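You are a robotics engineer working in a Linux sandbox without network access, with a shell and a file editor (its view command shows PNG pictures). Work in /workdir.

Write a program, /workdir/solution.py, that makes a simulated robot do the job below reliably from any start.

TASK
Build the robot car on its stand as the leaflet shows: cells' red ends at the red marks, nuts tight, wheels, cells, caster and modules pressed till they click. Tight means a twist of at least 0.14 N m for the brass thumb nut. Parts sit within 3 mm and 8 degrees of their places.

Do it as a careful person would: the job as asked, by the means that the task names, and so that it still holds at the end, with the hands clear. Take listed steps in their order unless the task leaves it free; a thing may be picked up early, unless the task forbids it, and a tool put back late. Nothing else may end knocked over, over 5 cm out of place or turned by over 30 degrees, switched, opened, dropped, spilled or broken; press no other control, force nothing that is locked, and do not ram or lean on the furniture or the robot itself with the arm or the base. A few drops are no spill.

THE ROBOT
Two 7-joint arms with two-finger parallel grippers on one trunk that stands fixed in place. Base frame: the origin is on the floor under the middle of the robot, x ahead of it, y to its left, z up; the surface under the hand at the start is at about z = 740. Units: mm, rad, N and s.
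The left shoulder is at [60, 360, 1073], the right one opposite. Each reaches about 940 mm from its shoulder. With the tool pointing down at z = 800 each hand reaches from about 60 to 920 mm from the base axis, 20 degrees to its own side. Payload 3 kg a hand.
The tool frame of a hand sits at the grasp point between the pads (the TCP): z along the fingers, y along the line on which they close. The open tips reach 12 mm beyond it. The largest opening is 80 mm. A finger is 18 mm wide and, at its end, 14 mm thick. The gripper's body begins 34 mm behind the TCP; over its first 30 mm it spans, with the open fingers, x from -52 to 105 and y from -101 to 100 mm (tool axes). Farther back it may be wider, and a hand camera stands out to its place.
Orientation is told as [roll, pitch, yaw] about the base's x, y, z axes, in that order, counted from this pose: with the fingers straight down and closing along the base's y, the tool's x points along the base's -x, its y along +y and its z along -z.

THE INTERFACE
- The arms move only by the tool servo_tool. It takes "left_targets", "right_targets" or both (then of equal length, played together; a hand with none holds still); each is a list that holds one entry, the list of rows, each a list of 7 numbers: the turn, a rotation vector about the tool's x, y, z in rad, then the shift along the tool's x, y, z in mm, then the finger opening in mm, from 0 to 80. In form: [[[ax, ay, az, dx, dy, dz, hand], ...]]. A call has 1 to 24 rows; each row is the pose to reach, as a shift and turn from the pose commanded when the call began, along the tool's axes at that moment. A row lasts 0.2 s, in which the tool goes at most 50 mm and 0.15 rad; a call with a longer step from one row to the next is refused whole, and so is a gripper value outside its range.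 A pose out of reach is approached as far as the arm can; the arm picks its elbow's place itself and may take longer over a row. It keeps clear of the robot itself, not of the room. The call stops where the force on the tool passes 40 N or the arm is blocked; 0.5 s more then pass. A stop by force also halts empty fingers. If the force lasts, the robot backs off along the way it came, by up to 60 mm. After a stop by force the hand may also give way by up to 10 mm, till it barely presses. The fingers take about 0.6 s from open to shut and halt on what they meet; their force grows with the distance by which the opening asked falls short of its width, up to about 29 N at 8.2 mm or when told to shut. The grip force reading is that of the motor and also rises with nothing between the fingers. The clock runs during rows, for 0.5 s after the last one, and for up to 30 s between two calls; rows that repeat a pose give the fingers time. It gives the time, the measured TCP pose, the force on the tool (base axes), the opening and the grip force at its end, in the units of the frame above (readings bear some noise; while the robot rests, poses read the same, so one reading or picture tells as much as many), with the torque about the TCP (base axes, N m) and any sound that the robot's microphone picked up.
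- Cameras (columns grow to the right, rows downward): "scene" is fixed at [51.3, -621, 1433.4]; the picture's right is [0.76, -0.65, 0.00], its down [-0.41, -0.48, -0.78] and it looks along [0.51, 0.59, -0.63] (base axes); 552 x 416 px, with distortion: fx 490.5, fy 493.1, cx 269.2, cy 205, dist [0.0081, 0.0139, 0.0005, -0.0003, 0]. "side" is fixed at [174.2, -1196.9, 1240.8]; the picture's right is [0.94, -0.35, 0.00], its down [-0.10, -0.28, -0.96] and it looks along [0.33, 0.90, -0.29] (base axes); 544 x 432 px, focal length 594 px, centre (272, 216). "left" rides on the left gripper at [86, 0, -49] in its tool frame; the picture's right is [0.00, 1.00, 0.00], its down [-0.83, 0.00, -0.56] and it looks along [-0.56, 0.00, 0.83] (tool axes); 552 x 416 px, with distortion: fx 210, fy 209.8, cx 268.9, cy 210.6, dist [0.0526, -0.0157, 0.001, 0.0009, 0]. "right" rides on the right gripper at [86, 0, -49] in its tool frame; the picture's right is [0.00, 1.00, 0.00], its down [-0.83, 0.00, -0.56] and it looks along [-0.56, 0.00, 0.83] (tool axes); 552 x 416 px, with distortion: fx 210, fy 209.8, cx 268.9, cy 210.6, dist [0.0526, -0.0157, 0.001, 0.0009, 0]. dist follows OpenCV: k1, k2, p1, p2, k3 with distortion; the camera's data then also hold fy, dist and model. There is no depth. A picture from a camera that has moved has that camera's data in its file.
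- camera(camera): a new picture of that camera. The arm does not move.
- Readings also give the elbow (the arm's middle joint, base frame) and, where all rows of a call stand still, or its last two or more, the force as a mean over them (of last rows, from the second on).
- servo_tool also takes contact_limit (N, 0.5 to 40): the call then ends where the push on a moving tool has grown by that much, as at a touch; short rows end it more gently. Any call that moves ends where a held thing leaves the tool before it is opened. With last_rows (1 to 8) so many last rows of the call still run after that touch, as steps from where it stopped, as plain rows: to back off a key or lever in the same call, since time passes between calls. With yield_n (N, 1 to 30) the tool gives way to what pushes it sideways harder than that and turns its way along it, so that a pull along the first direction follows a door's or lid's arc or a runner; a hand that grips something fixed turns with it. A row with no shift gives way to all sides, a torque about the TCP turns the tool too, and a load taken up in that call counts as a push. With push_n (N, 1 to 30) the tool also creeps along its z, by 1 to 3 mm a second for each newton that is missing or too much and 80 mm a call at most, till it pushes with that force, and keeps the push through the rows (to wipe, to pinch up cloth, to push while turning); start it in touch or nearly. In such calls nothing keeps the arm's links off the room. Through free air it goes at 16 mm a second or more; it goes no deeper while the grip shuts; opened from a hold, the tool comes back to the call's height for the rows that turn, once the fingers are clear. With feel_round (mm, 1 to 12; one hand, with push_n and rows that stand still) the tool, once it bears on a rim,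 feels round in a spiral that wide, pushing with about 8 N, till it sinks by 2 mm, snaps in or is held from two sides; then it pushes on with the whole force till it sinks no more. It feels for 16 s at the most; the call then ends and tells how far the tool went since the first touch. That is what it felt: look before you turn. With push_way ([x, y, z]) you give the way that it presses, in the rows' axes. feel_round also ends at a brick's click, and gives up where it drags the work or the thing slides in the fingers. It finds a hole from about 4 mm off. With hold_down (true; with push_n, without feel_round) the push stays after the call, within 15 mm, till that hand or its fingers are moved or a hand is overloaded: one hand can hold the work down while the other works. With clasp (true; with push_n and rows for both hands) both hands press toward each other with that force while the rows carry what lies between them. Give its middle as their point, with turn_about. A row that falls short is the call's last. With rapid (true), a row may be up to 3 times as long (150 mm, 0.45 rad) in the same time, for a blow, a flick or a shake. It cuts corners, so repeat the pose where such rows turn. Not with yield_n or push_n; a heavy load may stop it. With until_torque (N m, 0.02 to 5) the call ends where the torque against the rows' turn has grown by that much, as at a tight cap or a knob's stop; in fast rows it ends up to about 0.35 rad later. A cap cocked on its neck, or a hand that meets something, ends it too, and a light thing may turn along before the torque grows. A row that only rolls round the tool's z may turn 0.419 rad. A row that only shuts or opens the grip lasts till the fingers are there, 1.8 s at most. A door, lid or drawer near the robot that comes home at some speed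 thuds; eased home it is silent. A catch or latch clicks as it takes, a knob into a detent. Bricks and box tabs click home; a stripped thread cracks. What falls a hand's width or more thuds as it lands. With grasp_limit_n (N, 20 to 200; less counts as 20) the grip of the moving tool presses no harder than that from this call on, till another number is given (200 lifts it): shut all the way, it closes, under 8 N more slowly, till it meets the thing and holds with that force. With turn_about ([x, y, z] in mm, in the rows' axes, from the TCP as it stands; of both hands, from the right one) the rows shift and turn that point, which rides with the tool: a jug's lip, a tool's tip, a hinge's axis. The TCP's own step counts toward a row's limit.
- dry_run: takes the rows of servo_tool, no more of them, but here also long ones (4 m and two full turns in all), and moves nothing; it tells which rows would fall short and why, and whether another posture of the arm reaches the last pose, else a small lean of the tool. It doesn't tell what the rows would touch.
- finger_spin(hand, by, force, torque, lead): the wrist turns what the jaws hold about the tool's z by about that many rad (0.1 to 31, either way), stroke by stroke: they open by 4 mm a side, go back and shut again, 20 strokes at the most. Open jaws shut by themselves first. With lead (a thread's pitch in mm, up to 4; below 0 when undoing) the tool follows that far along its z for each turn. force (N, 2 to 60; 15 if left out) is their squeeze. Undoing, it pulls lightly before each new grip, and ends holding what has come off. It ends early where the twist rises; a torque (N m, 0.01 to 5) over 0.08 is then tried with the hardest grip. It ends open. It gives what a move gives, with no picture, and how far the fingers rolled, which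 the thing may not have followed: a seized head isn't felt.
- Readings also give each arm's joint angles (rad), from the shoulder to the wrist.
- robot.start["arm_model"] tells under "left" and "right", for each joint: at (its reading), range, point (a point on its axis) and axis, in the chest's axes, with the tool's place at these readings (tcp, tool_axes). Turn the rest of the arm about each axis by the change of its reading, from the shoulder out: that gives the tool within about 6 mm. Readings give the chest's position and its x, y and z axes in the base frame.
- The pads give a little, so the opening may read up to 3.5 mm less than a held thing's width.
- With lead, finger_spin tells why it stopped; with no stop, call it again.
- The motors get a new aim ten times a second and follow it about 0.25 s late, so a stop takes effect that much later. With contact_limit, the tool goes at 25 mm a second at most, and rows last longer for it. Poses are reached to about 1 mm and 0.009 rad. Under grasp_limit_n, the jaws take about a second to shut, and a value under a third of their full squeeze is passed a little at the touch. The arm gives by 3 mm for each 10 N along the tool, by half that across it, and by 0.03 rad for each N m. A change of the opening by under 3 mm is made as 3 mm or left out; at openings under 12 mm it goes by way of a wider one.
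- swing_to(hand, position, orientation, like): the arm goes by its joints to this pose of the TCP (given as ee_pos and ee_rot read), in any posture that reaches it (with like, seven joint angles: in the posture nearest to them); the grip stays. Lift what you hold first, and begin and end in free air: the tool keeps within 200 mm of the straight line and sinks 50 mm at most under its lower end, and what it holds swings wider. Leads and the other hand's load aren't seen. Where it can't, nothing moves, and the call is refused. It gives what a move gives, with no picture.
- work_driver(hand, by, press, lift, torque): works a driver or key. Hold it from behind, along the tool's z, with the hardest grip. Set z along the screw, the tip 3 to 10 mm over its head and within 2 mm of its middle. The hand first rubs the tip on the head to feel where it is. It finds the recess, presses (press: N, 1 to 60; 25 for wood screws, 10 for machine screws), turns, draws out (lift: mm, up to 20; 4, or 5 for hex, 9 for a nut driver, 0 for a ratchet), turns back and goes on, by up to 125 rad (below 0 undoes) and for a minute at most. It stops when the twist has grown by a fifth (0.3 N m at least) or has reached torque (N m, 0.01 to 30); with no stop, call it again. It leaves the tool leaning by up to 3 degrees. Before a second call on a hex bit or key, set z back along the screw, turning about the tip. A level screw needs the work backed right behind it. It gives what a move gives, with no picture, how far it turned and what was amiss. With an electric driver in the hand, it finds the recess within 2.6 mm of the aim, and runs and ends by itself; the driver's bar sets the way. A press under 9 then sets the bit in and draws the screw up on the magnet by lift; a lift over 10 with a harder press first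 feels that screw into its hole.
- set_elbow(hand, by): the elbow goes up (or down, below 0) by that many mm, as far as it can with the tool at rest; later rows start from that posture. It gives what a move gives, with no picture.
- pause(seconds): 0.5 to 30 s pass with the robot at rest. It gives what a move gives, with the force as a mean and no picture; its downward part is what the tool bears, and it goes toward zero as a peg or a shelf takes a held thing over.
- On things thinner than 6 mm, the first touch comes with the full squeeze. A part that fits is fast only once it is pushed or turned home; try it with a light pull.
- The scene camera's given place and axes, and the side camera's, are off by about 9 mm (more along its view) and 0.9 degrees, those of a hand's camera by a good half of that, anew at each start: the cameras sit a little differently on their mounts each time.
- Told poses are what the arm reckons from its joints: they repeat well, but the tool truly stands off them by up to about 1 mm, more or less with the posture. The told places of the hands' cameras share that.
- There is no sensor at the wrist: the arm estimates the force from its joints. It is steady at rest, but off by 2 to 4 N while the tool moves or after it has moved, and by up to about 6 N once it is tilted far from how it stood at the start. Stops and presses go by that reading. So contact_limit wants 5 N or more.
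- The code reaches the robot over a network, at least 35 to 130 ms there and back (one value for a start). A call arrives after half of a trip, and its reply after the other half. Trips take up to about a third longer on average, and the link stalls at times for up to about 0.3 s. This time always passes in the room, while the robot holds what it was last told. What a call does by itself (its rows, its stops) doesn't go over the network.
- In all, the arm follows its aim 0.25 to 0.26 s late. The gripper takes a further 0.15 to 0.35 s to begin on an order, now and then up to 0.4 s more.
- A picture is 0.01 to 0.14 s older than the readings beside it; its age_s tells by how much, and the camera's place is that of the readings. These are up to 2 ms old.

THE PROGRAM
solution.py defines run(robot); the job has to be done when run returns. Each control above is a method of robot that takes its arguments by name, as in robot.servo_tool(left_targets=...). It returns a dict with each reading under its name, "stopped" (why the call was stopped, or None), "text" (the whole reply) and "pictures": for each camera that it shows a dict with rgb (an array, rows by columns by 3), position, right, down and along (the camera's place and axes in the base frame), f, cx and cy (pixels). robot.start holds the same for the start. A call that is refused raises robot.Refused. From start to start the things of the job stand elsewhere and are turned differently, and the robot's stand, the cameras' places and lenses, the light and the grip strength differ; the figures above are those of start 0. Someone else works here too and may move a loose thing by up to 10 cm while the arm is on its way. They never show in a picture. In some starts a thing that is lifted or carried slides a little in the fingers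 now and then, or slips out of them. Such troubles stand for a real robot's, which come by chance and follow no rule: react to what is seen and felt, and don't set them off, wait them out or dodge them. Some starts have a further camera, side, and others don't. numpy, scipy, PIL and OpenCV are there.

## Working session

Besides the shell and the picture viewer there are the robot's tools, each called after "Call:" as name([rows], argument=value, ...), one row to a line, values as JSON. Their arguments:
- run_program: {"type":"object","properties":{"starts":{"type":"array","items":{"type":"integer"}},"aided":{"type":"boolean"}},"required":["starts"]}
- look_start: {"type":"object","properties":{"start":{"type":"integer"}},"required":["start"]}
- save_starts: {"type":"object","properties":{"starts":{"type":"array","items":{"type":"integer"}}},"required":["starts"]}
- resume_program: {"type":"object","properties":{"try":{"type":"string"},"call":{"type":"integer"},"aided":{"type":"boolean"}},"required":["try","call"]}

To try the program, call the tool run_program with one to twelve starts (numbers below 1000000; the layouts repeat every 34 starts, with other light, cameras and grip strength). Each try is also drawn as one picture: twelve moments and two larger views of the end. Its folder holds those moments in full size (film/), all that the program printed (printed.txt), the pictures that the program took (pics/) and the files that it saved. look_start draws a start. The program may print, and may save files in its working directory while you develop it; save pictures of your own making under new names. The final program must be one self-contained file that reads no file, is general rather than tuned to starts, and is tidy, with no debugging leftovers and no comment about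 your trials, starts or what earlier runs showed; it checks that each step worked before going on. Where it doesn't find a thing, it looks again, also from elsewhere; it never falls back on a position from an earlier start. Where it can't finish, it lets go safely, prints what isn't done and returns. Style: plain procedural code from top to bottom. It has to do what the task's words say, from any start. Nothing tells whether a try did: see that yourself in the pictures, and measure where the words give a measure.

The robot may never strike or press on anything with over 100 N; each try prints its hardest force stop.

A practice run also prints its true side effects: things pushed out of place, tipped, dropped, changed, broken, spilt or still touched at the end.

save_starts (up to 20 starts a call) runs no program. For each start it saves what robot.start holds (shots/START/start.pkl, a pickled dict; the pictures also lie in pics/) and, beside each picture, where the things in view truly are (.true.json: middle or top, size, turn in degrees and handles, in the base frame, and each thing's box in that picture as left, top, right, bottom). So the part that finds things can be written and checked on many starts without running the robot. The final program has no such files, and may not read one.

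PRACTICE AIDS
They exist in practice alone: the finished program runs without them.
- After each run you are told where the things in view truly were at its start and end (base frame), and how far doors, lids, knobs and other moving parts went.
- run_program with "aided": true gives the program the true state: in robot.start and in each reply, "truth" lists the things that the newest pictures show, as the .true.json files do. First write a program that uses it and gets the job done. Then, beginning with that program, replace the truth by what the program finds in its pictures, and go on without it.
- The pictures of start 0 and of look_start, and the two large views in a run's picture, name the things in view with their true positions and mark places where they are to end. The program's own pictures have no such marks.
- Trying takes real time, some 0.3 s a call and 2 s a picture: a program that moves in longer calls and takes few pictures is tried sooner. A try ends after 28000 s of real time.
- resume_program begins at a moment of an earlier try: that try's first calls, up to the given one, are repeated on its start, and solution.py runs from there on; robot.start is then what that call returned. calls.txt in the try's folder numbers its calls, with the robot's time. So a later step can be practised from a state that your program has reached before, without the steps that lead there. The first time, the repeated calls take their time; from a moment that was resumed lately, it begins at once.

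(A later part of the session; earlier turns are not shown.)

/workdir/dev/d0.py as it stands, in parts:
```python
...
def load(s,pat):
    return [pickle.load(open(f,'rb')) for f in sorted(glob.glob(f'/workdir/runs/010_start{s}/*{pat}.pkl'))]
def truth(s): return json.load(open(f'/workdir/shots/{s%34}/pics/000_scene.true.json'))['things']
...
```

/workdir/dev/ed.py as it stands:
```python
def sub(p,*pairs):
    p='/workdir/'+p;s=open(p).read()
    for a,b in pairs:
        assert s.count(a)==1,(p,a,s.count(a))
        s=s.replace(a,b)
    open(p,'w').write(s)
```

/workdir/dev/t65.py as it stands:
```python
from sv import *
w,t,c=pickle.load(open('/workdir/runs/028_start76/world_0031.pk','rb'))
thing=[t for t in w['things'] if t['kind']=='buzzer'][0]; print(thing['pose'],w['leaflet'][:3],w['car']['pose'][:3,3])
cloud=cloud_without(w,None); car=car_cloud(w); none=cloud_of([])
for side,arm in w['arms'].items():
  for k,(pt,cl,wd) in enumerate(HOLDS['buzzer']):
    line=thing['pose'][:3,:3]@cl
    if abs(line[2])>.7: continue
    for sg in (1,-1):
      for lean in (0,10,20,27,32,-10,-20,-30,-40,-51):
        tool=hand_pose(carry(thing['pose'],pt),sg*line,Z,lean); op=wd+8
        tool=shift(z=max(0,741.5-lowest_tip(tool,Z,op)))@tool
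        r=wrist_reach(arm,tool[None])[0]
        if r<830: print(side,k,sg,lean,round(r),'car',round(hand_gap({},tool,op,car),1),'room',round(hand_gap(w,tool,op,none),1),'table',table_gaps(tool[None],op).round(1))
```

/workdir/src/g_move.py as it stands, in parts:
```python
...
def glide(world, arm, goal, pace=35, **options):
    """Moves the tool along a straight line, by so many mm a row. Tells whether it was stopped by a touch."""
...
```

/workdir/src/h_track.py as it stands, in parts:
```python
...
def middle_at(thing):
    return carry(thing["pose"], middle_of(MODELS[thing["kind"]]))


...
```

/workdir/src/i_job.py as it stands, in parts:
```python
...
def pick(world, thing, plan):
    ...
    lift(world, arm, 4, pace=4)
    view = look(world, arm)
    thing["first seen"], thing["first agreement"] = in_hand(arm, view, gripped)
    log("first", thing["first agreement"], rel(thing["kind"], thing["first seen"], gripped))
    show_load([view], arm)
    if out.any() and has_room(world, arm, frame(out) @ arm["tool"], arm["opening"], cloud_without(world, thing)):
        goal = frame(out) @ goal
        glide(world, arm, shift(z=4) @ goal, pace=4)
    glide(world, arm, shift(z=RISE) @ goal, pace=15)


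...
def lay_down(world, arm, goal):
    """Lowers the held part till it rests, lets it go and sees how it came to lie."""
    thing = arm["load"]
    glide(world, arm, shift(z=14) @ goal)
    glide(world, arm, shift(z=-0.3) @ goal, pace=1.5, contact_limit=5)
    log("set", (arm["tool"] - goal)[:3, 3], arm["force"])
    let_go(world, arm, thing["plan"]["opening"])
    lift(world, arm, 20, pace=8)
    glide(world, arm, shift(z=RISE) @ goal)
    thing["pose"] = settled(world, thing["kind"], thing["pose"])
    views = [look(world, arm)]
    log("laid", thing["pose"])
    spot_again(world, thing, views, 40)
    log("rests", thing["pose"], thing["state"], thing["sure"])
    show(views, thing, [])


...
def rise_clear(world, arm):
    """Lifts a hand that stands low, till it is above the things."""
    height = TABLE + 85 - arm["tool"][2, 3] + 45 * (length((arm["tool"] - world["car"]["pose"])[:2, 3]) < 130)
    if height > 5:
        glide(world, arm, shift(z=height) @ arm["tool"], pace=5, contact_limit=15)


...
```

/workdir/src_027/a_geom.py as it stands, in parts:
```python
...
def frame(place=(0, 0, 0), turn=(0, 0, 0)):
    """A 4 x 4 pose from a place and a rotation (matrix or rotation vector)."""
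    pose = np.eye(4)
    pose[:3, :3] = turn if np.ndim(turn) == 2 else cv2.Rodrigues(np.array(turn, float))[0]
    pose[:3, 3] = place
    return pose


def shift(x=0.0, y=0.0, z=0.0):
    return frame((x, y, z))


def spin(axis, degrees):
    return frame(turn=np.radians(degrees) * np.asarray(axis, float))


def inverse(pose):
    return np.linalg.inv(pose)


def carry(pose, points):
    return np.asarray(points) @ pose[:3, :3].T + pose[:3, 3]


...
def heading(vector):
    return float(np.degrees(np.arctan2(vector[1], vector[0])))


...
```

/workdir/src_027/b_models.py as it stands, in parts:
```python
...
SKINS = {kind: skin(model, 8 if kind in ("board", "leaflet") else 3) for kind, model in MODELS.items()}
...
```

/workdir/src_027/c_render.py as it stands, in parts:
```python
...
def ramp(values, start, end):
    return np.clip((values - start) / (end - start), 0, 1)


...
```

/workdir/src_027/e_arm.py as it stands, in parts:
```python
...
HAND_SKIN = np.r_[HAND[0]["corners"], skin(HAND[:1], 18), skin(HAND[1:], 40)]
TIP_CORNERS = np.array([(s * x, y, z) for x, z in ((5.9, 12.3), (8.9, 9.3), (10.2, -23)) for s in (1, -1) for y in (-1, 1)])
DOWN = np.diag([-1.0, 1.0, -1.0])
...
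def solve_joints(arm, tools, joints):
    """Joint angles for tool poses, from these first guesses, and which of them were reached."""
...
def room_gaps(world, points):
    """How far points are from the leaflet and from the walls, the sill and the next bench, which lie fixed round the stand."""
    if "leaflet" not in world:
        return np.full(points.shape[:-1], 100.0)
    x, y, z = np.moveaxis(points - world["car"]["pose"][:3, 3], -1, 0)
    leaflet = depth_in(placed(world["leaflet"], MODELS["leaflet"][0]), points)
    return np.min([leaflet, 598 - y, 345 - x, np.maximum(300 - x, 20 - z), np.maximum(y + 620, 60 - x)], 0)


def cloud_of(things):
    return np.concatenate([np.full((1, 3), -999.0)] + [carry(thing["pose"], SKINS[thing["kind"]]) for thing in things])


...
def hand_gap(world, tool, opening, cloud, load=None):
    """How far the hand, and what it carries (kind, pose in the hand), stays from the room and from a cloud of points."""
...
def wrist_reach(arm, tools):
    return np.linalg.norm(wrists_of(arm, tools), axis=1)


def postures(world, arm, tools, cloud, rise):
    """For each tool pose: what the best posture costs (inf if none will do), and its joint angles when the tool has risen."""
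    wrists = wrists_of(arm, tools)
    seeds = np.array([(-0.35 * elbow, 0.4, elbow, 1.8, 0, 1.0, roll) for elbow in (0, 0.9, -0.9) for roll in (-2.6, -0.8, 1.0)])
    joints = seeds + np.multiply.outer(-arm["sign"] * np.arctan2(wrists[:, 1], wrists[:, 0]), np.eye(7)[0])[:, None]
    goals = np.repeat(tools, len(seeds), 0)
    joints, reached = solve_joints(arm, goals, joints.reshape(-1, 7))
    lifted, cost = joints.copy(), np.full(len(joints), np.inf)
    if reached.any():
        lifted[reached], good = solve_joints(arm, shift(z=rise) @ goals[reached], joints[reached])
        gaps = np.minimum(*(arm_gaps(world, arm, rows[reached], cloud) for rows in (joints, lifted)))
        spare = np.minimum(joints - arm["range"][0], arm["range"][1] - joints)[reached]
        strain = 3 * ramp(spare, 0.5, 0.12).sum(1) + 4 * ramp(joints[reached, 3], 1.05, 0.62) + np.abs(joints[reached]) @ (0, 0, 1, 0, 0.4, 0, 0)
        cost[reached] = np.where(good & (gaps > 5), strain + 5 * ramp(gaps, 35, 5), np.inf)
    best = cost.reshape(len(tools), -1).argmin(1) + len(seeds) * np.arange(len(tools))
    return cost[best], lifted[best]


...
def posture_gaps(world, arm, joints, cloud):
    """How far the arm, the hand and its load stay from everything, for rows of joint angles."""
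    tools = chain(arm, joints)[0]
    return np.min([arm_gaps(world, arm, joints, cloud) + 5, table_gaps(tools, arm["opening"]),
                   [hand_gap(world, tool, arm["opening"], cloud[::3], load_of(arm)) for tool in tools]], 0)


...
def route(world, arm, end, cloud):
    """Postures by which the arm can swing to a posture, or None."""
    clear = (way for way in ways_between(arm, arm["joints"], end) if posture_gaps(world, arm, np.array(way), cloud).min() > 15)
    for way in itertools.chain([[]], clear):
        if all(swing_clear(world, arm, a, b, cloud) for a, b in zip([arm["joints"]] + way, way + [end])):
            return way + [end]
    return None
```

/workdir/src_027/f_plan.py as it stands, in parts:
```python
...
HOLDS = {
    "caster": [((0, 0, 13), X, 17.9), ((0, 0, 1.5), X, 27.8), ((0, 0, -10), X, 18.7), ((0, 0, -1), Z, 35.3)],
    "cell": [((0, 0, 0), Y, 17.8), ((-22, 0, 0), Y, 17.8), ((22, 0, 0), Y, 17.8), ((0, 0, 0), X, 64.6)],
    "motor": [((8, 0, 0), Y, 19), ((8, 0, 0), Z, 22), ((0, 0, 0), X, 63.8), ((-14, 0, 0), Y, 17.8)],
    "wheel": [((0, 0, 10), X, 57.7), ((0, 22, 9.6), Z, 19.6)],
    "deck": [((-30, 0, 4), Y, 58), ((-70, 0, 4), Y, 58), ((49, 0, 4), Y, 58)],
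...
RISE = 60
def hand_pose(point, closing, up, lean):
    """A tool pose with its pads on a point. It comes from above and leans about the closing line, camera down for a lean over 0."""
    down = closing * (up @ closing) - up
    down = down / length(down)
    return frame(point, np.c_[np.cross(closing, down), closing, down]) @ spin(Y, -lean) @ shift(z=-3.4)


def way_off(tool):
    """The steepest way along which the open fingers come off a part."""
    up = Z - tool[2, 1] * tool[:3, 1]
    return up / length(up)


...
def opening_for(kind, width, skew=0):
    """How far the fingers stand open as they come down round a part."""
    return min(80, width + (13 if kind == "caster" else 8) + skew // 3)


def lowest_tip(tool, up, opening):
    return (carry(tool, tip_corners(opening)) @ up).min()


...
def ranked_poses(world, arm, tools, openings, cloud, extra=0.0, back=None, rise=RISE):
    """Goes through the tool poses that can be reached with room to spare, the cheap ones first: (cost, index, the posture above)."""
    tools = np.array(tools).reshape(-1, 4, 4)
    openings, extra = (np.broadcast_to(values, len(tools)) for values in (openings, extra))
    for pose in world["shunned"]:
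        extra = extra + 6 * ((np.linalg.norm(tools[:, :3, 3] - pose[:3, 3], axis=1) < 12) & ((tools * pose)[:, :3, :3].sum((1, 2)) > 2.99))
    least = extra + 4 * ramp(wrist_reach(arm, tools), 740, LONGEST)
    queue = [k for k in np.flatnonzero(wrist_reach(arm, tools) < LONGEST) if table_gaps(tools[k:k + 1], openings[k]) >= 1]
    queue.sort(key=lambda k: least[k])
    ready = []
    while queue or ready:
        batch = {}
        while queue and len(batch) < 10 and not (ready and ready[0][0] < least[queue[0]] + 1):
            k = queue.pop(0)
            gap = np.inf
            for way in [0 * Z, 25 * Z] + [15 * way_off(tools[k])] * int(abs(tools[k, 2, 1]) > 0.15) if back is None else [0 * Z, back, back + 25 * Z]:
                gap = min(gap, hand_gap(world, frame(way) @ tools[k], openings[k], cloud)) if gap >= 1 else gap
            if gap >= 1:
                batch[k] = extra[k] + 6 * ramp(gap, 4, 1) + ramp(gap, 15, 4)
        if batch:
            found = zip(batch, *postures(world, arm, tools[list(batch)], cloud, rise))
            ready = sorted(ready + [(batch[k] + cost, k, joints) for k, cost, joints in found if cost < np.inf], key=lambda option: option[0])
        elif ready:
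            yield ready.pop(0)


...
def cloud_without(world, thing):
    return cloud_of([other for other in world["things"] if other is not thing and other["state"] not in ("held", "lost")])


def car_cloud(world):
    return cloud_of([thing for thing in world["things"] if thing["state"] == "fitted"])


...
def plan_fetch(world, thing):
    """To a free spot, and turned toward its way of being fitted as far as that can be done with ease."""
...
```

```bash
cd /workdir; cat src/a_geom.py src/b_models.py
```

```text
import functools
import itertools

import cv2
import numpy as np
from scipy.linalg import block_diag
from scipy.spatial import ConvexHull, cKDTree
from scipy.spatial.transform import Rotation

TABLE = 740.0
X, Y, Z = np.eye(3)


# ---------------------------------------------------------------- poses

def frame(place=(0, 0, 0), turn=(0, 0, 0)):
    """A 4 x 4 pose from a place and a rotation (matrix or rotation vector)."""
    pose = np.eye(4)
    pose[:3, :3] = turn if np.ndim(turn) == 2 else cv2.Rodrigues(np.array(turn, float))[0]
    pose[:3, 3] = place
    return pose


def shift(x=0.0, y=0.0, z=0.0):
    return frame((x, y, z))


def spin(axis, degrees):
    return frame(turn=np.radians(degrees) * np.asarray(axis, float))


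def inverse(pose):
    return np.linalg.inv(pose)


def carry(pose, points):
    return np.asarray(points) @ pose[:3, :3].T + pose[:3, 3]


def turn_of(pose):
    return Rotation.from_matrix(pose[:3, :3]).as_rotvec()


def heading(vector):
    return float(np.degrees(np.arctan2(vector[1], vector[0])))


def length(vector):
    return float(np.linalg.norm(vector))


def cross_matrix(v):
    return np.array([[0, -v[2], v[1]], [v[2], 0, -v[0]], [-v[1], v[0], 0.0]])


def adjoint(pose):
    """Maps a small move (shift, turn) from a pose's own axes to its parent's."""
    turn = pose[:3, :3]
    return np.block([[turn, cross_matrix(pose[:3, 3]) @ turn], [np.zeros((3, 3)), turn]])


# ---------------------------------------------------------------- convex solids

def solid(normals, reach, faces, low, high, colour):
    normals = np.array(normals, float)
    size = np.linalg.norm(normals, axis=1)
    return {"normals": normals / size[:, None], "reach": np.array(reach) / size, "faces": np.array(faces),
            "corners": np.array(list(itertools.product(*zip(low, high))), float), "colour": colour}


def box(xs, ys, zs, colour, bevel=0.0, cuts=()):
    """A box. All edges may be bevelled; a cut (normal, depth) chamfers one edge."""
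    low, high = np.sort([xs, ys, zs]).T
    normals = [X, Y, Z, -X, -Y, -Z]
    depths = [0.0] * 6
    if bevel:
        cuts = [(a + b, bevel) for a, b in itertools.combinations(normals, 2) if a @ b == 0]
    for normal, depth in cuts:
        normals.append(np.array(normal, float))
        depths.append(depth)
    reach = [np.maximum(n * low, n * high).sum() - d for n, d in zip(normals, depths)]
    return solid(normals, reach, range(len(normals)), low, high, colour)


def rounded(xs, ys, zs, radius, colour):
    """A box with all its edges rounded, so that only its outline shows."""
    low, high = np.sort([xs, ys, zs]).T
    normals = np.array([n for n in itertools.product((-1, -0.41, 0, 0.41, 1), repeat=3) if np.abs(n).max() == 1])
    reach = np.maximum(normals * (low + radius), normals * (high - radius)).sum(1) + radius * np.linalg.norm(normals, axis=1)
    return solid(normals, reach, [0] * len(normals), low, high, colour)


def lathe(profile, colour, sides=20, smooth=False):
    """A convex body of revolution about z, from (radius, z) pairs going upward."""
    angles = np.arange(sides) * 2 * np.pi / sides
    fit = (2 + np.cos(np.pi / sides)) / 3
    normals, reach, faces = [-Z, Z], [-profile[0][1], profile[-1][1]], [0, 1]
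    for k, ((r0, z0), (r1, z1)) in enumerate(zip(profile, profile[1:])):
        normals += [(np.cos(a) * (z1 - z0), np.sin(a) * (z1 - z0), (r0 - r1) * fit) for a in angles]
        reach += [(r0 * (z1 - z0) + z0 * (r0 - r1)) * fit] * sides
        faces += [2 if smooth else 2 + k] * sides
    r = max(radius for radius, _ in profile)
    return solid(normals, reach, faces, (-r, -r, profile[0][1]), (r, r, profile[-1][1]), colour)


def rod(radius, z0, z1, colour, sides=20):
    return lathe([(radius, z0), (radius, z1)], colour, sides)


def ball(radius, colour):
    angles = np.radians(np.linspace(-80, 80, 7))
    return lathe(list(zip(radius * 1.015 * np.cos(angles), radius * 1.015 * np.sin(angles))), colour, 14, True)


def placed(pose, body):
    normals = body["normals"] @ pose[:3, :3].T
    return dict(body, normals=normals, reach=body["reach"] + normals @ pose[:3, 3], corners=carry(pose, body["corners"]))


def socket(x, y, half_x, half_y, wall, z0, z1, colour, chamfer):
    """Four walls round a pocket, chamfered on the inside."""
    walls = []
    for s in (1, -1):
        walls.append(box((x + s * half_x, x + s * (half_x + wall)), (y - half_y - wall, y + half_y + wall), (z0, z1),
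                         colour, cuts=[((-s, 0, 1), chamfer)]))
        walls.append(box((x - half_x - wall, x + half_x + wall), (y + s * half_y, y + s * (half_y + wall)), (z0, z1),
                         colour, cuts=[((0, -s, 1), chamfer)]))
    return walls


def hull(points, colour):
    planes = np.unique(ConvexHull(points).equations.round(4), axis=0)
    return dict(solid(planes[:, :3], -planes[:, 3], range(len(planes)), (0, 0, 0), (0, 0, 0), colour), corners=np.array(points, float))


def depth_in(body, points):
    """How far points lie outside a solid; below 0 inside."""
    return (np.inner(body["normals"], points).T - body["reach"]).T.max(0)


def within(points, corners, margin):
    """The points that lie in the box round some corners."""
    for k, (low, high) in enumerate(zip(corners.min(0) - margin, corners.max(0) + margin)):
        points = points[(points[:, k] > low) & (points[:, k] < high)]
    return points


def skin(model, spacing):
    """Points all over the surface of a model."""
    points = []
    for body in model:
        low, high = body["corners"].min(0), body["corners"].max(0)
        grid = np.stack(np.meshgrid(*[np.linspace(a, b, 2 + int((b - a) / spacing)) for a, b in zip(low, high)]), -1).reshape(-1, 3)
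        middle = (low + high) / 2
        rays = grid[((grid == low) | (grid == high)).any(1)] - middle
        points.append(middle + rays / (rays @ body["normals"].T / (body["reach"] - body["normals"] @ middle)).max(1)[:, None])
    points = np.concatenate(points)
    buried = np.any([depth_in(body, points) < -0.3 for body in model], 0)
    return points[~buried]


# ---------------------------------------------------------------- the things
# A part's axes are the car's once it is fitted: x to the rear, y to the robot's left, z up.
# The car's origin lies on the chassis plate, midway between its studs. Colours are told against the table's.

BLACK, WHITE, SILVER, WOOD = (0.22, 0.24, 0.27), (1.1, 1.18, 1.28), (0.95, 1.02, 1.1), (1.0, 0.78, 0.52)
RED, ORANGE, YELLOW, BRASS = (0.95, 0.27, 0.29), (1.3, 0.68, 0.39), (1.15, 0.98, 0.3), (0.9, 0.73, 0.24)
GREEN, TEAL, PURPLE = (0.22, 0.48, 0.35), (0.27, 0.85, 0.86), (0.58, 0.4, 0.85)
NAVY, BLUE, GREY, CREAM = (0.3, 0.47, 1.15), (0.28, 0.54, 0.98), (0.6, 0.6, 0.6), (1.25, 1.28, 1.19)
ALONG_X, ALONG_Y = spin(Y, 90), spin(X, -90)
PLATE, POST, DECK, PITCH, THREAD = 26.6, 22.9, 3.6, 0.8, 5.0


def chassis_model():
    model = [box((-107.7, 60.5), (-51.7, 51.7), (-2.4, 0), BLUE), placed(shift(-86.9), rod(9.7, -1, 0.03, BLACK, 24)),
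             box((-29, 41.3), (-25.1, 25.1), (0, 0.3), BLACK), box((-29, 41.3), (-2.3, 2.3), (0, 9.75), BLACK)]
    model += socket(6.15, 0, 32.2, 22.2, 3, 0, 9.8, BLACK, 0.8)
    for s in (1, -1):
        model += [box((50 * s - 5.25, 50 * s + 5.25), (-19.7, 19.7), (0, POST), BLUE),
                  placed(shift(50 * s), lathe([(2.3, POST), (2.3, 38.8), (1.5, 40.3)], SILVER, 12, True)),
                  box((-107.7, -22.3), (51.7 * s, 49.6 * s), (0, 9.1), BLUE), box((29, 37), (51.7 * s, 49.15 * s), (0, 8.4), BLUE),
                  box((-21.8, -9.8), (11.2 * s, 13.8 * s), (0, 0.4), RED), box((-17.1, -14.5), (6.5 * s, 18.5 * s), (0, 0.41), RED),
                  box((-33.25, -29.1), (4.5 * s, 20.5 * s), (0, 9.65), RED)]
        for end, d in ((-22.3, 1), (46.7, -1)):
            legs = (end + 0.05 * d, end + 8.6 * d)
            model += [box((end, end + 2.55 * d), (26.85 * s, 51.7 * s), (0, 18.1), BLUE, cuts=[((d, 0, 1), 1.3)]),
                      box(legs, (26.85 * s, 29.4 * s), (0, 18.1), BLUE, cuts=[((0, s, 1), 1.3)]),
                      box(legs, (51.7 * s, 49.15 * s), (0, 18.1), BLUE, cuts=[((0, -s, 1), 1.3)])]
        model += [box((-116.1, -109.6), (22.7 * s, 38.3 * s), (-PLATE, 1.5), WOOD), box((62.2, 68.8), (22.7 * s, 38.3 * s), (-PLATE, 1.5), WOOD),
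                  box((-61.8, -34.3), (52.3 * s, 60.4 * s), (-PLATE, 1.5), WOOD), box((-109.5, 62.1), (22.7 * s, 37.9 * s), (-PLATE, -2.6), WOOD),
                  box((-60.5, -34.6), (60.4 * s, 85.9 * s), (-PLATE, 2 - PLATE), SILVER)]
    return model


def deck_model():
    model = [box((-108.5, 60.5), (-29, 29), (0, DECK), WHITE), box((-19.2, 38.4), (-52.2, 52.2), (0.01, DECK - 0.01), WHITE)]
    model += [placed(shift(x), rod(2.85, 1, DECK + 0.03, BLACK, 16)) for x in (-50, 50)]
    for end, d in ((-35.8, 1), (35, -1)):
        model.append(box((end, end + 2 * d), (-29, 29), (DECK, 7.6), WHITE))
        model += [box((end + 0.05 * d, end + 10.5 * d), (29 * s, 27 * s), (DECK, 7.6), WHITE) for s in (1, -1)]
    for x, y, half_x, half_y in ((-78.7, 0, 6.2, 11.7), (-99.3, 19.8, 6.2, 6.2), (-99.3, -19.8, 6.2, 6.2),
                                 (-3.3, 39.9, 9.15, 5.15), (-3.3, -39.9, 7.2, 7.2)):
        model += socket(x, y, half_x, half_y, 2.05, DECK, 9, BLACK, 1.2)
    return model


def board_model():
    """The wooden board with the caster's cup, in the axes of the deck that lies on it."""
    cup = [rod(14.8, -12, 8, WOOD), rod(10, 0, 8.03, BLACK)]
    ridges = [box((x - 5, x + 5), (-22, 22), (-12, 0), WOOD) for x in (-80, 19)]
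    return [box((-123, 75), (-60, 149), (-18, -12), WOOD)] + ridges + [placed(shift(36, 112), body) for body in cup]


@functools.cache
def finger_models(opening):
    def slab(rows, colour):
        return hull([(s * x, opening / 2 + y, z) for x, ys, z in rows for y in ys for s in (1, -1)], colour)

    finger = [slab([(8.7, (0, 9.4), -5.45), (8.7, (0, 9.4), 9.3), (5.7, (0, 9.4), 12.3)], BLACK),
              slab([(8.9, (9.4, 14.05), -5.8), (8.9, (9.4, 14.05), 9.3), (5.9, (9.4, 14.05), 12.3)], WHITE),
              slab([(8.9, (7.95, 15.55), -5.8), (10.15, (17.7, 25.4), -22.75)], WHITE),
              box((-10.15, 10.15), (opening / 2 + 11.8, opening / 2 + 25.4), (-42, -22.8), WHITE)]
    return finger + [placed(spin(Z, 180), body) for body in finger]


MODELS = {
    "chassis": chassis_model(),
    "deck": deck_model(),
    "board": board_model(),
    "leaflet": [hull([(x, y, z) for x, z in ((0, 0), (150, 260), (170, 0)) for y in (-212, 212)], WHITE)],
    "motor": [rounded((-4.3, 31.7), (-9.35, 9.35), (-11, 11), 2.3, YELLOW), rounded((-16.1, -3.5), (-8.9, 8.9), (-10.5, 10.5), 4.4, YELLOW),
              rounded((-26.8, -16.6), (-8, 8), (-10, 10), 3.7, SILVER), rounded((-31.7, -27.7), (-9.3, 9.3), (-11, 11), 1.6, BLACK),
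              placed(shift(21) @ ALONG_Y, lathe([(2.55, 9), (2.55, 22), (1.55, 23.5)], WHITE, 12, True))],
    "wheel": [rod(28.85, 0, 19.2, BLACK, 30), rod(21.7, 18, 19.3, WHITE, 30), rod(19.9, 18, 19.35, GREY, 30), rod(5.7, 18, 19.6, RED)],
    "caster": [rod(13.9, 0, 2.9, WHITE, 24), lathe([(8.95, 2.9), (8.95, 15.6), (8, 16.6)], WHITE),
               lathe([(7.4, -12.5), (9.35, -10.5), (9.35, 0)], WHITE), placed(shift(z=-12), ball(6.7, SILVER))],
    "cell": [placed(ALONG_X, body) for body in (rod(9, -22.4, 31.1, TEAL), rod(9, -31, -22.4, RED), rod(8.5, -31.8, 32.2, SILVER),
                                                rod(3.3, -32.8, -31.8, SILVER, 12))],
    "nut": [rod(10.65, 3.8, 14, BRASS), rod(6.55, 0, 3.8, BRASS), rod(2.75, 13, 14.05, BLACK, 12)],
    "servo": [box((-6, 6), (-11.45, 11.45), (0, 22.7), NAVY, 0.4), box((-5.9, 5.9), (-15.5, 15.5), (16, 17.9), NAVY),
              rod(5.25, 22.7, 26.8, WHITE), box((-8.3, 8.3), (-10.5, 10.5), (26.9, 29), WHITE)]
             + socket(0, 0, 6.25, 8.4, 2.25, 26.8, 33.9, WHITE, 1.3),
    "controller": [box((-33.3, 33.3), (-26.3, 26.3), (0, 4.1), BLACK), box((-33.3, 33.3), (-26.3, 26.3), (4.1, 6), GREEN),
                   box((20.1, 32.8), (-0.3, 11.8), (6, 13.5), SILVER, 0.5), placed(shift(27.1, -14.1), rod(2.7, 6, 12.5, NAVY, 12)),
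                   placed(shift(-5.9) @ spin(Z, 45), box((-6, 6), (-6, 6), (6, 7.2), BLACK))]
                  + socket(-6, 22, 21.3, 2.25, 2.1, 6, 14.3, BLACK, 1.2) + socket(-6, -22, 13.3, 2.25, 2.1, 6, 14.3, BLACK, 1.2),
    "driver": [box((-24, 24), (-25.8, 25.8), (7.9, 9.4), RED), box((-21, 21), (20, 24), (0, 7.9), BLACK),
               box((-13, 13), (-24, -20), (0, 7.9), BLACK), box((-7.6, 12.1), (-10.1, 10.1), (9.4, 13.4), BLACK)]
              + [box((-7.65, 12.15), (y - 0.73, y + 0.73), (9.4, 25.3), BLACK) for y in np.linspace(-10.1, 10.1, 6)]
              + [box((-22.7, -14.6), (9.5 * s, 20.4 * s), (9.4, 18.5), BLUE, 0.5) for s in (1, -1)],
    "radio": [box((-8.8, 8.8), (-5, 5), (0, 7), BLACK), box((-9, 9), (-0.7, 0.7), (7, 32.8), PURPLE), box((-6.9, 6.9), (-3.15, 3.15), (9.3, 22.8), SILVER)],
    "buzzer": [box((-6.9, 6.9), (-6.9, 6.9), (0, 6.9), BLACK), lathe([(6.8, 6.9), (6.8, 18), (5.8, 18.95)], BLACK), rod(5.25, 18, 19.05, WHITE)],
    "lamp": [box((-5.95, 5.95), (-5.95, 5.95), (0, 20.9), ORANGE, 0.4), placed(shift(-6.75, 0, 14.45), ball(4.55, CREAM))],
    "sonar": [box((-5.8, 5.8), (-7.9, 7.9), (0, 8), BLACK), box((3.6, 5.3), (-22.45, 22.45), (8, 28.9), BLUE)]
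             + [placed(shift(0, y, 18.4) @ ALONG_X, rod(8, -8.3, 3.6, SILVER)) for y in (13, -13)],
}
SKINS = {kind: skin(model, 8 if kind in ("board", "leaflet") else 3) for kind, model in MODELS.items()}

# The colour that gives a kind away, and the ways it can rest: each with the turn after which it looks the same, and how odd it is.
LEVEL, OVER = np.eye(4), spin(X, 180)
KINDS = {
    "chassis": (BLUE, [(LEVEL, 360, 0)]),
    "deck": (WHITE, [(LEVEL, 360, 0)]),
    "motor": (YELLOW, [(LEVEL, 360, 0), (OVER, 360, 0), (spin(X, 90), 360, 0.1), (spin(Y, -15) @ spin(X, -90), 360, 0.15)]),
    "controller": (GREEN, [(LEVEL, 360, 0)]),
    "driver": (RED, [(LEVEL, 360, 0)]),
    "wheel": (BLACK, [(LEVEL, 1, 0), (OVER, 1, 0.25), (spin(X, 90), 360, 0.25)]),
    "cell": (TEAL, [(LEVEL, 360, 0)]),
    "sonar": (BLUE, [(spin(Y, -90), 360, 0), (spin(Y, 91.4), 360, 0.03), (LEVEL, 360, 0.05)]),
    "servo": (NAVY, [(spin(Y, 84.7), 360, 0), (LEVEL, 180, 0.05), (spin(X, 76), 360, 0.1), (OVER, 180, 0.1)]),
    "lamp": (ORANGE, [(spin(X, 90), 360, 0), (spin(X, -90), 360, 0), (spin(Y, 90), 360, 0.03), (spin(Y, -70), 360, 0.08), (LEVEL, 360, 0.05)]),
    "radio": (PURPLE, [(spin(X, 96.7), 360, 0), (LEVEL, 180, 0.05)]),
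    "nut": (BRASS, [(LEVEL, 1, 0), (OVER, 1, 0.1), (spin(X, 90), 360, 0.1)]),
    "buzzer": (BLACK, [(spin(X, 90), 360, 0), (LEVEL, 90, 0.05)]),
    "caster": (WHITE, [(spin(X, 90), 360, 0), (spin(X, 110), 360, 0), (spin(X, 66), 360, 0), (LEVEL, 1, 0), (OVER, 1, 0.1)]),
}
ROUND = {"caster": Z, "cell": X, "wheel": Z, "nut": Z}
ASKEW = ("cell", "caster")
UNMISTAKABLE = ("deck", "wheel", "controller")
SYMMETRY = {"servo": 180, "radio": 180, "buzzer": 90}
# The turns of a lamp that move nothing but its bulb.
LAMP_TURNS = [flip @ spin(Z, turn) for flip in (LEVEL, shift(z=20.9) @ OVER) for turn in range(0, 360, 90)]


def same_twin(kind, pose, like):
    """Of the poses in which a part looks the same, the one nearest to another."""
    if kind in ROUND:
        turn = Rotation.from_matrix((inverse(pose) @ like)[:3, :3]).as_quat()
        return pose @ spin(ROUND[kind], np.degrees(2 * np.arctan2(turn[:3] @ ROUND[kind], turn[3])))
    return max((pose @ spin(Z, turn) for turn in range(0, 360, SYMMETRY.get(kind, 360))), key=lambda twin: (twin * like)[:3, :3].sum())


def gap_between(kind, pose, other):
    """The most that any point of a part moves from one pose to another."""
    points = SKINS[kind][::5]
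    return np.linalg.norm(carry(same_twin(kind, pose, other), points) - carry(other, points), axis=1).max()


def angle_between(kind, pose, other):
    return np.degrees(length(turn_of(same_twin(kind, pose, other) @ inverse(other))))


def tilt_between(kind, pose, other):
    """By how many degrees a part must be tipped to rest in one way instead of the other."""
    if kind in ROUND:
        return abs(np.diff(np.degrees(np.arccos(np.clip([pose[2, :3] @ ROUND[kind], other[2, :3] @ ROUND[kind]], -1, 1))))[0])
    turns = range(0, 360, SYMMETRY.get(kind, 360))
    return np.degrees(np.arccos(min(1, max(max(-1, (pose @ spin(Z, turn))[2, :3] @ other[2, :3]) for turn in turns))))
```

```bash
cd /workdir; cp -r src src_028; cd dev; export OMP_NUM_THREADS=1 OPENBLAS_NUM_THREADS=1
cat > t66.py <<'E'
from sv import *
import re
W={}
for run in sorted(glob.glob('/workdir/runs/02[3-8]_start*')):
    f=sorted(glob.glob(run+'/world_*.pk'))
    if f and int(f[0][-7:-3])<60: W[int(run.split('start')[1])%34]=f[0]
if __name__=='__main__':
    print(len(W))
    for l,f in sorted(W.items()):
        w,t,c=pickle.load(open(f,'rb'));car=w['car']['pose'][:3,3]
        print(l,f[14:25],car[:2].round(),[(t['kind'],*map(int,(middle_at(t)-car)[:2])) for t in w['things'] if t['state']=='loose' and (middle_at(t)-car)[0]>170])
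E
python t66.py; grep -n "def ramp" -A4 ../src/*.py
```

```text
30
0 027_start68 [675. -19.] [('lamp', 195, -303), ('radio', 187, -247)]
1 027_start69 [727.  81.] []
2 028_start70 [676. -68.] []
3 028_start71 [676.  30.] []
4 028_start72 [677. -69.] [('driver', 248, -277)]
5 028_start73 [676. -69.] []
6 028_start74 [675. -20.] [('wheel', 170, 399), ('radio', 253, -290), ('buzzer', 199, -296)]
7 028_start75 [676.  31.] [('radio', 178, -311)]
8 028_start76 [726. -20.] [('radio', 194, -321)]
9 028_start77 [726.  80.] [('radio', 180, -257)]
10 028_start78 [677. -19.] [('sonar', 179, -303)]
11 028_start79 [675. -70.] [('radio', 218, -423)]
15 026_start49 [675. -69.] []
17 026_start51 [676. -69.] [('lamp', 245, -313)]
18 026_start52 [726. -19.] [('radio', 182, -386)]
19 026_start53 [728.  30.] [('radio', 197, -275)]
20 026_start54 [674.  30.] []
21 026_start55 [676.  31.] []
22 026_start56 [677. -21.] [('sonar', 199, -327)]
23 026_start57 [675.  30.] []
24 026_start58 [725. -70.] []
25 026_start59 [776. -71.] []
26 027_start60 [675. -20.] [('lamp', 174, -253)]
27 028_start61 [674. -70.] [('controller', 258, -371)]
28 027_start62 [676.  80.] [('controller', 190, -371)]
29 027_start63 [726. -20.] [('servo', 174, -427), ('radio', 201, -323)]
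30 027_start64 [776. -71.] []
31 028_start65 [675. -70.] []
32 027_start66 [675. -70.] []
33 027_start67 [676.  31.] [('lamp', 233, -322), ('radio', 204, -282), ('buzzer', 191, -381)]
../src/c_render.py:86:def ramp(values, start, end):
../src/c_render.py-87-    return np.clip((values - start) / (end - start), 0, 1)
../src/c_render.py-88-
../src/c_render.py-89-
../src/c_render.py-90-def blur(image, sigma):
```

```bash
cd /workdir/dev; export OMP_NUM_THREADS=1 OPENBLAS_NUM_THREADS=1
python - <<'E'
from ed import sub
sub('src/e_arm.py',
('''from the walls, the sill and the next bench,''','''from the walls, the window sill and the next bench,'''),
('''    return np.min([leaflet, 598 - y, 345 - x, np.maximum(300 - x, 20 - z), np.maximum(y + 620, 60 - x)], 0)''',
'''    sill = np.max([281 - x, y + 295, np.abs(z - 164) - 24], 0)
    return np.min([leaflet, 598 - y, 338 - x, sill, np.maximum(y + 620, 60 - x)], 0)'''),
('((5.9, 12.3), (8.9, 9.3), (10.2, -23))','((7.2, 12.3), (8.9, 9.3), (10.2, -23))'))
sub('src/f_plan.py',
('''            for way in [0 * Z, 25 * Z] + [15 * way_off(tools[k])] * int(abs(tools[k, 2, 1]) > 0.15) if back is None else [0 * Z, back, back + 25 * Z]:
                gap''','''            ways = [25 * Z] + [15 * way_off(tools[k])] * int(abs(tools[k, 2, 1]) > 0.15) if back is None else [back, back + 25 * Z]
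            for way in [0 * Z, *ways, rise * Z]:
                gap'''))
E
cat > t67.py <<'E'
from t66 import *
def lean_of(T): return np.degrees(np.arccos(np.clip(-T[2, 2], -1, 1))) * np.sign(-T[2, 0])
def desc(p):
    if not p: return 'NONE'
    T=p['pose']@p['grip']
    return f"{'fit' if 'seat' in p else 'set'} {p['arm']['side'][0]} cost {p['cost']:.0f} lean {lean_of(T):.0f} cam {heading(T[:2,0]):.0f} w {p['width']} {'ASKEW'*p['askew']}"
if __name__=='__main__':
  for l,f in sorted(W.items()):
    w,t,c=pickle.load(open(f,'rb'));car=w['car']['pose'][:3,3]
    for t in w['things']:
        if t['state']=='loose' and (middle_at(t)-car)[0]>215:
            t0=time.time();p=plan_fetch(w,t);print(l,t['kind'],(middle_at(t)-car)[:2].round(),desc(p),round(time.time()-t0,1),end=' ')
            if p:
                arm=p['arm'];arm['opening']=min(80,p['width']+24);arm['joints']=arm['parked']
                print('gap',posture_gaps(w,arm,p['above'][None],cloud_without(w,None)).round(),'route',route(w,arm,p['above'],cloud_without(w,None)) is not None)
            else: print()
E
python t67.py
```

```text
4 driver [ 249. -277.] set r cost 10 lean 30 cam -157 w 51.6  0.1 gap [13.] route True
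6 radio [ 254. -290.] set r cost 18 lean -49 cam 36 w 18 ASKEW 0.5 gap [9.] route True
11 radio [ 218. -424.] set r cost 8 lean 31 cam 171 w 32.8  0.1 gap [20.] route True
17 lamp [ 245. -314.] set r cost 6 lean 32 cam -159 w 17.3  0.1 gap [14.] route True
27 controller [ 258. -372.] NONE 0.2 
33 lamp [ 234. -322.] set r cost 4 lean 32 cam -180 w 17.3  0.1 gap [5.] route True
```

```bash
cd /workdir/dev; export OMP_NUM_THREADS=1 OPENBLAS_NUM_THREADS=1
python - <<'E'
from ed import sub
sub('src/e_arm.py',
('''def cloud_of(things):''','''def risen(world, tools, rise):
    """Tool poses raised by so much. By the window sill they draw back toward the robot as they rise."""
    tools = shift(z=rise) @ tools
    if "leaflet" in world:
        x, y = (tools[..., :2, 3] - world["car"]["pose"][:2, 3]).T
        tools[..., 0, 3] -= rise * ramp(x, 190, 260) * (y < -200)
    return tools


def cloud_of(things):'''),
('solve_joints(arm, shift(z=rise) @ goals[reached], joints[reached])','solve_joints(arm, risen(world, goals[reached], rise), joints[reached])'))
sub('src/f_plan.py',
('''            for way in [0 * Z, *ways, rise * Z]:
                gap = min(gap, hand_gap(world, frame(way) @ tools[k], openings[k], cloud)) if gap >= 1 else gap
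''','''            for tool in [frame(way) @ tools[k] for way in (0 * Z, *ways)] + [risen(world, tools[k], share * rise) for share in (0.7, 1)]:
                gap = min(gap, hand_gap(world, tool, openings[k], cloud)) if gap >= 1 else gap
'''))
sub('src/i_job.py',
('glide(world, arm, shift(z=RISE) @ goal, pace=15)','glide(world, arm, risen(world, goal, RISE), pace=15)'),
('''    glide(world, arm, shift(z=RISE) @ goal)
''','''    glide(world, arm, risen(world, goal, RISE))
'''),
('glide(world, arm, shift(z=height) @ arm["tool"], pace=5, contact_limit=15)','glide(world, arm, risen(world, arm["tool"], height), pace=5, contact_limit=15)'))
E
python t67.py; grep -n "PLAN" ../runs/0*_start61/log.txt ../runs/*_start27/log.txt | grep "w 52.6\|w 66.6" | head
```

```text
4 driver [ 249. -277.] set r cost 10 lean 30 cam -157 w 51.6  0.1 gap [20.] route True
6 radio [ 254. -290.] set r cost 15 lean -47 cam 56 w 18 ASKEW 0.6 gap [20.] route True
11 radio [ 218. -424.] set r cost 8 lean 31 cam 171 w 32.8  0.1 gap [20.] route True
17 lamp [ 245. -314.] set r cost 6 lean 32 cam -159 w 17.3  0.2 gap [20.] route True
27 controller [ 258. -372.] set r cost 8 lean -40 cam -21 w 52.6  0.1 gap [20.] route True
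33 lamp [ 234. -322.] set r cost 4 lean -40 cam 0 w 17.3  0.2 gap [20.] route True
../runs/028_start61/log.txt:378:684 PLAN set right  lean -46>-46 w 52.6 cost 10 (932.6 -441.4 740.0) (400.0 -75.0 740.0)
../runs/028_start61/log.txt:382:699 PLAN set right  lean -46>-46 w 52.6 cost 16 (934.3 -441.8 740.0) (400.0 -75.0 740.0)
../runs/028_start61/log.txt:385:708 PLAN set right ASKEW lean -46>-46 w 52.6 cost 13 (934.3 -441.9 740.0) (400.0 -75.0 740.0)
../runs/028_start61/log.txt:388:717 PLAN set right  lean -46>-46 w 52.6 cost 22 (934.4 -441.8 740.0) (400.0 -75.0 740.0)
../runs/028_start61/log.txt:391:726 PLAN set right ASKEW lean -46>-46 w 52.6 cost 19 (934.5 -441.7 740.0) (400.0 -75.0 740.0)
../runs/028_start61/log.txt:394:735 PLAN set right  lean -46>-46 w 52.6 cost 28 (934.3 -441.8 740.0) (400.0 -75.0 740.0)
../runs/028_start61/log.txt:397:744 PLAN set right ASKEW lean -46>-46 w 52.6 cost 25 (934.5 -441.5 740.0) (400.0 -75.0 740.0)
../runs/028_start61/log.txt:400:753 PLAN set right  lean -46>-46 w 52.6 cost 34 (934.4 -441.9 740.0) (400.0 -75.0 740.0)
../runs/028_start61/log.txt:403:762 PLAN set right ASKEW lean -46>-46 w 52.6 cost 31 (934.3 -441.6 740.0) (400.0 -75.0 740.0)
../runs/028_start61/log.txt:406:771 PLAN set right  lean -46>-46 w 52.6 cost 40 (934.6 -441.7 740.0) (400.0 -75.0 740.0)
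```

```bash
cd /workdir/dev; export OMP_NUM_THREADS=1 OPENBLAS_NUM_THREADS=1
ls -d ../runs/*_start8 ../runs/*_start42; python - <<'E'
from sv import *
print([ (t['name'],t.get('middle',t.get('top'))) for t in truth(8) if 'buzz' in t['name']])
for run in sorted(glob.glob('/workdir/runs/*_start42')+glob.glob('/workdir/runs/*_start8')+glob.glob('/workdir/runs/*_start76')):
    f=sorted(glob.glob(run+'/world_*.pk'))
    if f:
        w,t,c=pickle.load(open(f[0],'rb')); print(run,[middle_at(t).round() for t in w['things'] if t['kind']=='buzzer'])
E
grep -h "PLAN.*w \(13.6\|19 \)" ../runs/*_start42/log.txt ../runs/*_start8/log.txt | head -12; echo; head -60 ../runs/028_start76/log.txt | grep -v "find\|show"; python t65.py
```

```text
../runs/008_start8
../runs/010_start8
../runs/020_start42
[('car buzzer', None)]
/workdir/runs/020_start42 [array([838., -13., 747.])]
/workdir/runs/028_start76 [array([840., -13., 747.])]
31 PLAN set right ASKEW lean 25>25 w 19 cost 22 (836.8 -3.4 746.9) (416.4 -9.4 746.9)
44 PLAN set right ASKEW lean 25>25 w 19 cost 25 (838.5 -3.5 746.3) (416.7 -9.4 746.9)
304 PLAN fit left  lean 0>-0 w 19 cost 7 (658.4 391.2 751.0) (739.3 18.9 778.2)
339 PLAN fit right  lean -0>0 w 19 cost 7 (559.8 -52.5 751.0) (738.6 -60.1 778.4)

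31 stock 1 lost: []
31 === prepare t=36 cpu=25 real=150
31 PLAN set right ASKEW lean 25>25 w 19 cost 25 (838.4 -3.3 746.9) (416.4 -9.4 746.9)
41 found [0.6 -0.3 0.4 | -0.2 1.3 0.0]
43 there 0.31 0.54
43 hover [0.7 -0.5 0.3 | -0.3 1.5 0.1]
46 down [-0.4 -0.1 -0.2 | -0.0 -0.2 0.2] (-1.2 0.4 0.6)
47 shut 0.00 19 [-0.3 -0.1 -0.1 | -0.0 -0.2 0.2] (0.2 1.1 0.4)
48 SETBACK the fingers did not take it as planned
56 PLAN set left ASKEW lean 25>25 w 19 cost 24 (836.3 11.2 746.9) (419.2 6.5 746.9)
67 found [-0.3 -0.1 0.1 | -0.0 -0.3 0.1]
69 there 0.27 0.51
69 hover [-0.3 -0.3 0.2 | 0.1 -0.5 0.0]
72 down [0.6 -0.2 0.2 | -0.4 0.0 -0.2] (-0.7 -0.7 1.6)
73 shut 5.90 19 [-1.5 -1.2 -2.3 | -0.3 -0.2 -0.3] (0.8 0.8 6.5)
74 SETBACK the fingers did not take it as planned
83 PLAN set left ASKEW lean 31>31 w 19 cost 23 (842.0 1.1 746.9) (418.2 -9.0 746.9)
91 found [-0.2 0.1 0.4 | -0.0 0.3 -0.2]
93 there 0.88 1.00
93 hover [-0.4 0.3 0.5 | -0.0 0.3 -0.3]
96 down [-0.3 -0.7 -0.3 | -0.1 -0.1 -0.0] (2.4 1.3 1.1)
97 shut 5.90 19 [-1.8 -0.8 -1.4 | -0.1 -0.1 -0.0] (-0.9 0.2 3.8)
98 SETBACK the fingers did not take it as planned
106 PLAN set right ASKEW lean 21>21 w 13.6 cost 18 (842.5 -10.5 746.9) (410.2 -8.2 746.9)
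117 found [0.4 -0.1 -0.1 | -0.1 0.1 -0.1]
119 there 0.88 1.00
119 hover [0.6 -0.4 -0.1 | -0.3 -0.3 -0.1]
122 down [-0.9 0.2 0.1 | 0.0 -0.0 0.2] (0.4 0.9 0.3)
123 STOPPED servo_tool stopped in row 3 (right hand): the force on the tool passed its limit at 40 N (the readings are from after the stop); the commanded pose is now the measured one
123 shut 0.00 13.60 [-2.0 0.1 -2.2 | 0.0 -0.0 0.2] (0.4 0.2 0.8)
[[  0.99  -0.     0.14 838.44]
 [  0.14  -0.    -0.99  -3.28]
 [  0.     1.    -0.   746.9 ]
 [  0.     0.     0.     1.  ]] [[  1.    -0.03   0.   884.48]
 [  0.03   1.     0.   -21.59]
 [  0.     0.     1.   740.  ]] [726.41 -19.59 765.94]
left 0 1 27 827 car -8.1 room -26.3 table [1.5]
left 0 1 32 821 car -8.5 room -27.5 table [1.5]
left 0 -1 -30 823 car -8.4 room -27.0 table [1.5]
left 0 -1 -40 813 car -12.1 room -29.7 table [1.5]
left 0 -1 -51 808 car -18.4 room -33.4 table [0.7]
left 2 1 -20 813 car -14.1 room 20 table [1.5]
left 2 1 -30 789 car -18.0 room 20 table [1.5]
left 2 1 -40 770 car -17.5 room 20 table [1.5]
left 2 1 -51 755 car -28.9 room 20 table [0.7]
left 2 -1 20 813 car -6.8 room 20 table [1.5]
left 2 -1 27 796 car -9.9 room 20 table [1.5]
left 2 -1 32 785 car -13.0 room 20 table [1.5]
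right 2 1 -10 826 car -2.6 room 2.8 table [1.5]
right 2 1 -20 793 car -14.1 room 20 table [1.5]
right 2 1 -30 764 car -18.0 room 20 table [1.5]
right 2 1 -40 739 car -17.5 room 20 table [1.5]
right 2 1 -51 720 car -28.9 room 20 table [0.7]
right 2 -1 10 826 car 0.4 room 20 table [1.5]
right 2 -1 20 793 car -6.8 room 20 table [1.5]
right 2 -1 27 772 car -9.9 room 20 table [1.5]
right 2 -1 32 758 car -13.0 room 20 table [1.5]grep: ../runs/*_start8/log.txt: No such file or directory
```

```bash
cd /workdir/dev; export OMP_NUM_THREADS=1 OPENBLAS_NUM_THREADS=1
cat > t68.py <<'E'
from t67 import *
def pad_cover(kind, grip, width):
    x, y, z = carry(inverse(grip), SKINS[kind]).T
    return 12.3 - max(z[(np.abs(x) < 7) & (z > -6) & (side * y > 0.4 * width)].min(initial=99) for side in (1, -1))
w,t,c=pickle.load(open('/workdir/runs/028_start76/world_0031.pk','rb'))
thing=[t for t in w['things'] if t['kind']=='buzzer'][0]
cloud=cloud_without(w,None); car=car_cloud(w); none=cloud_of([])
out=[]
for side,arm in w['arms'].items():
  for k,(pt,cl,wd) in enumerate(HOLDS['buzzer']):
    line0=thing['pose'][:3,:3]@cl
    if abs(line0[2])>.7: continue
    for sg,yaw,roll,lean,lev in itertools.product((1,-1),range(-60,61,12),(0,8,-8),range(-32,33,2),(1.5,4.8,6.5,8)):
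        line=(spin(Z, yaw) @ spin(np.cross(sg*line0, Z), roll))[:3, :3] @ (sg*line0)
        tool=hand_pose(carry(thing['pose'],pt),line,Z,lean); op=opening_for('buzzer',wd,abs(yaw)+abs(roll))
        tool=shift(z=max(0,740+lev-lowest_tip(tool,Z,op)))@tool
        r=wrist_reach(arm,tool[None])[0]
        if r<806:
            g=hand_gap(w,tool,op,cloud)
            if g>0.5: out.append((side,k,sg,yaw,roll,lean,lev,round(r),round(g,1),round(pad_cover('buzzer',inverse(thing['pose'])@tool,wd),1)))
print(len(out))
for o in sorted(out,key=lambda o:-min(o[-1],7)-min(o[-2],3))[:40]: print(*o)
E
python t68.py
```

```text
247
right 2 -1 -24 8 14 1.5 803 2.1 6.6
right 2 -1 24 0 16 6.5 803 2.1 6.5
right 2 1 36 0 -18 6.5 800 2.1 6.4
right 0 1 -60 -8 -18 1.5 805 3.9 5.2
right 2 -1 0 8 14 1.5 804 1.3 6.8
left 2 -1 -36 0 20 4.8 800 2.6 5.4
right 0 1 -60 -8 -20 1.5 799 3.9 5.0
right 2 -1 12 8 16 1.5 802 1.1 6.9
right 2 -1 24 0 16 4.8 803 1.0 8.1
right 2 -1 24 0 16 8 803 3.0 5.0
right 0 1 -60 -8 -22 1.5 792 3.3 4.9
right 0 -1 -60 8 18 1.5 805 2.7 5.2
right 0 1 60 8 14 1.5 804 1.9 5.9
right 2 1 36 0 -18 4.8 800 0.7 8.0
right 2 1 36 0 -18 8 800 2.6 4.9
right 0 1 -60 -8 -24 1.5 786 2.5 4.9
right 2 -1 36 0 18 6.5 800 0.9 6.4
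right 0 -1 -60 0 16 4.8 804 1.7 5.5
right 2 -1 24 0 18 6.5 796 0.7 6.5
right 2 -1 12 0 16 6.5 803 1.1 6.1
right 2 1 36 0 -20 6.5 794 0.6 6.4
right 2 -1 12 0 16 8 802 2.1 4.7
left 2 -1 -36 0 20 6.5 800 4.0 3.8
right 0 -1 -60 0 16 6.5 803 3.3 3.8
right 2 1 36 0 -20 8 794 1.8 5.0
right 2 -1 12 8 16 4.8 801 4.4 3.8
right 2 -1 36 0 18 8 800 1.8 4.9
right 2 -1 24 0 18 8 796 1.6 5.1
right 0 -1 -60 8 20 1.5 799 1.6 5.0
right 2 -1 0 8 14 4.8 804 3.3 3.6
right 0 -1 -60 0 18 4.8 797 1.1 5.4
right 2 1 36 -8 -24 1.5 793 1.2 5.1
right 2 -1 -12 8 14 4.8 802 3.6 3.2
right 2 -1 0 0 16 6.5 805 0.5 5.7
right 2 -1 0 0 16 8 805 2.0 4.2
left 0 1 48 0 20 6.5 803 1.9 4.2
right 0 -1 -60 0 18 6.5 797 2.2 3.8
left 2 -1 -36 -8 20 1.5 802 3.7 2.9
right 0 1 -60 -8 -26 1.5 780 1.1 4.8
left 0 1 48 0 20 8 803 3.3 2.7
```

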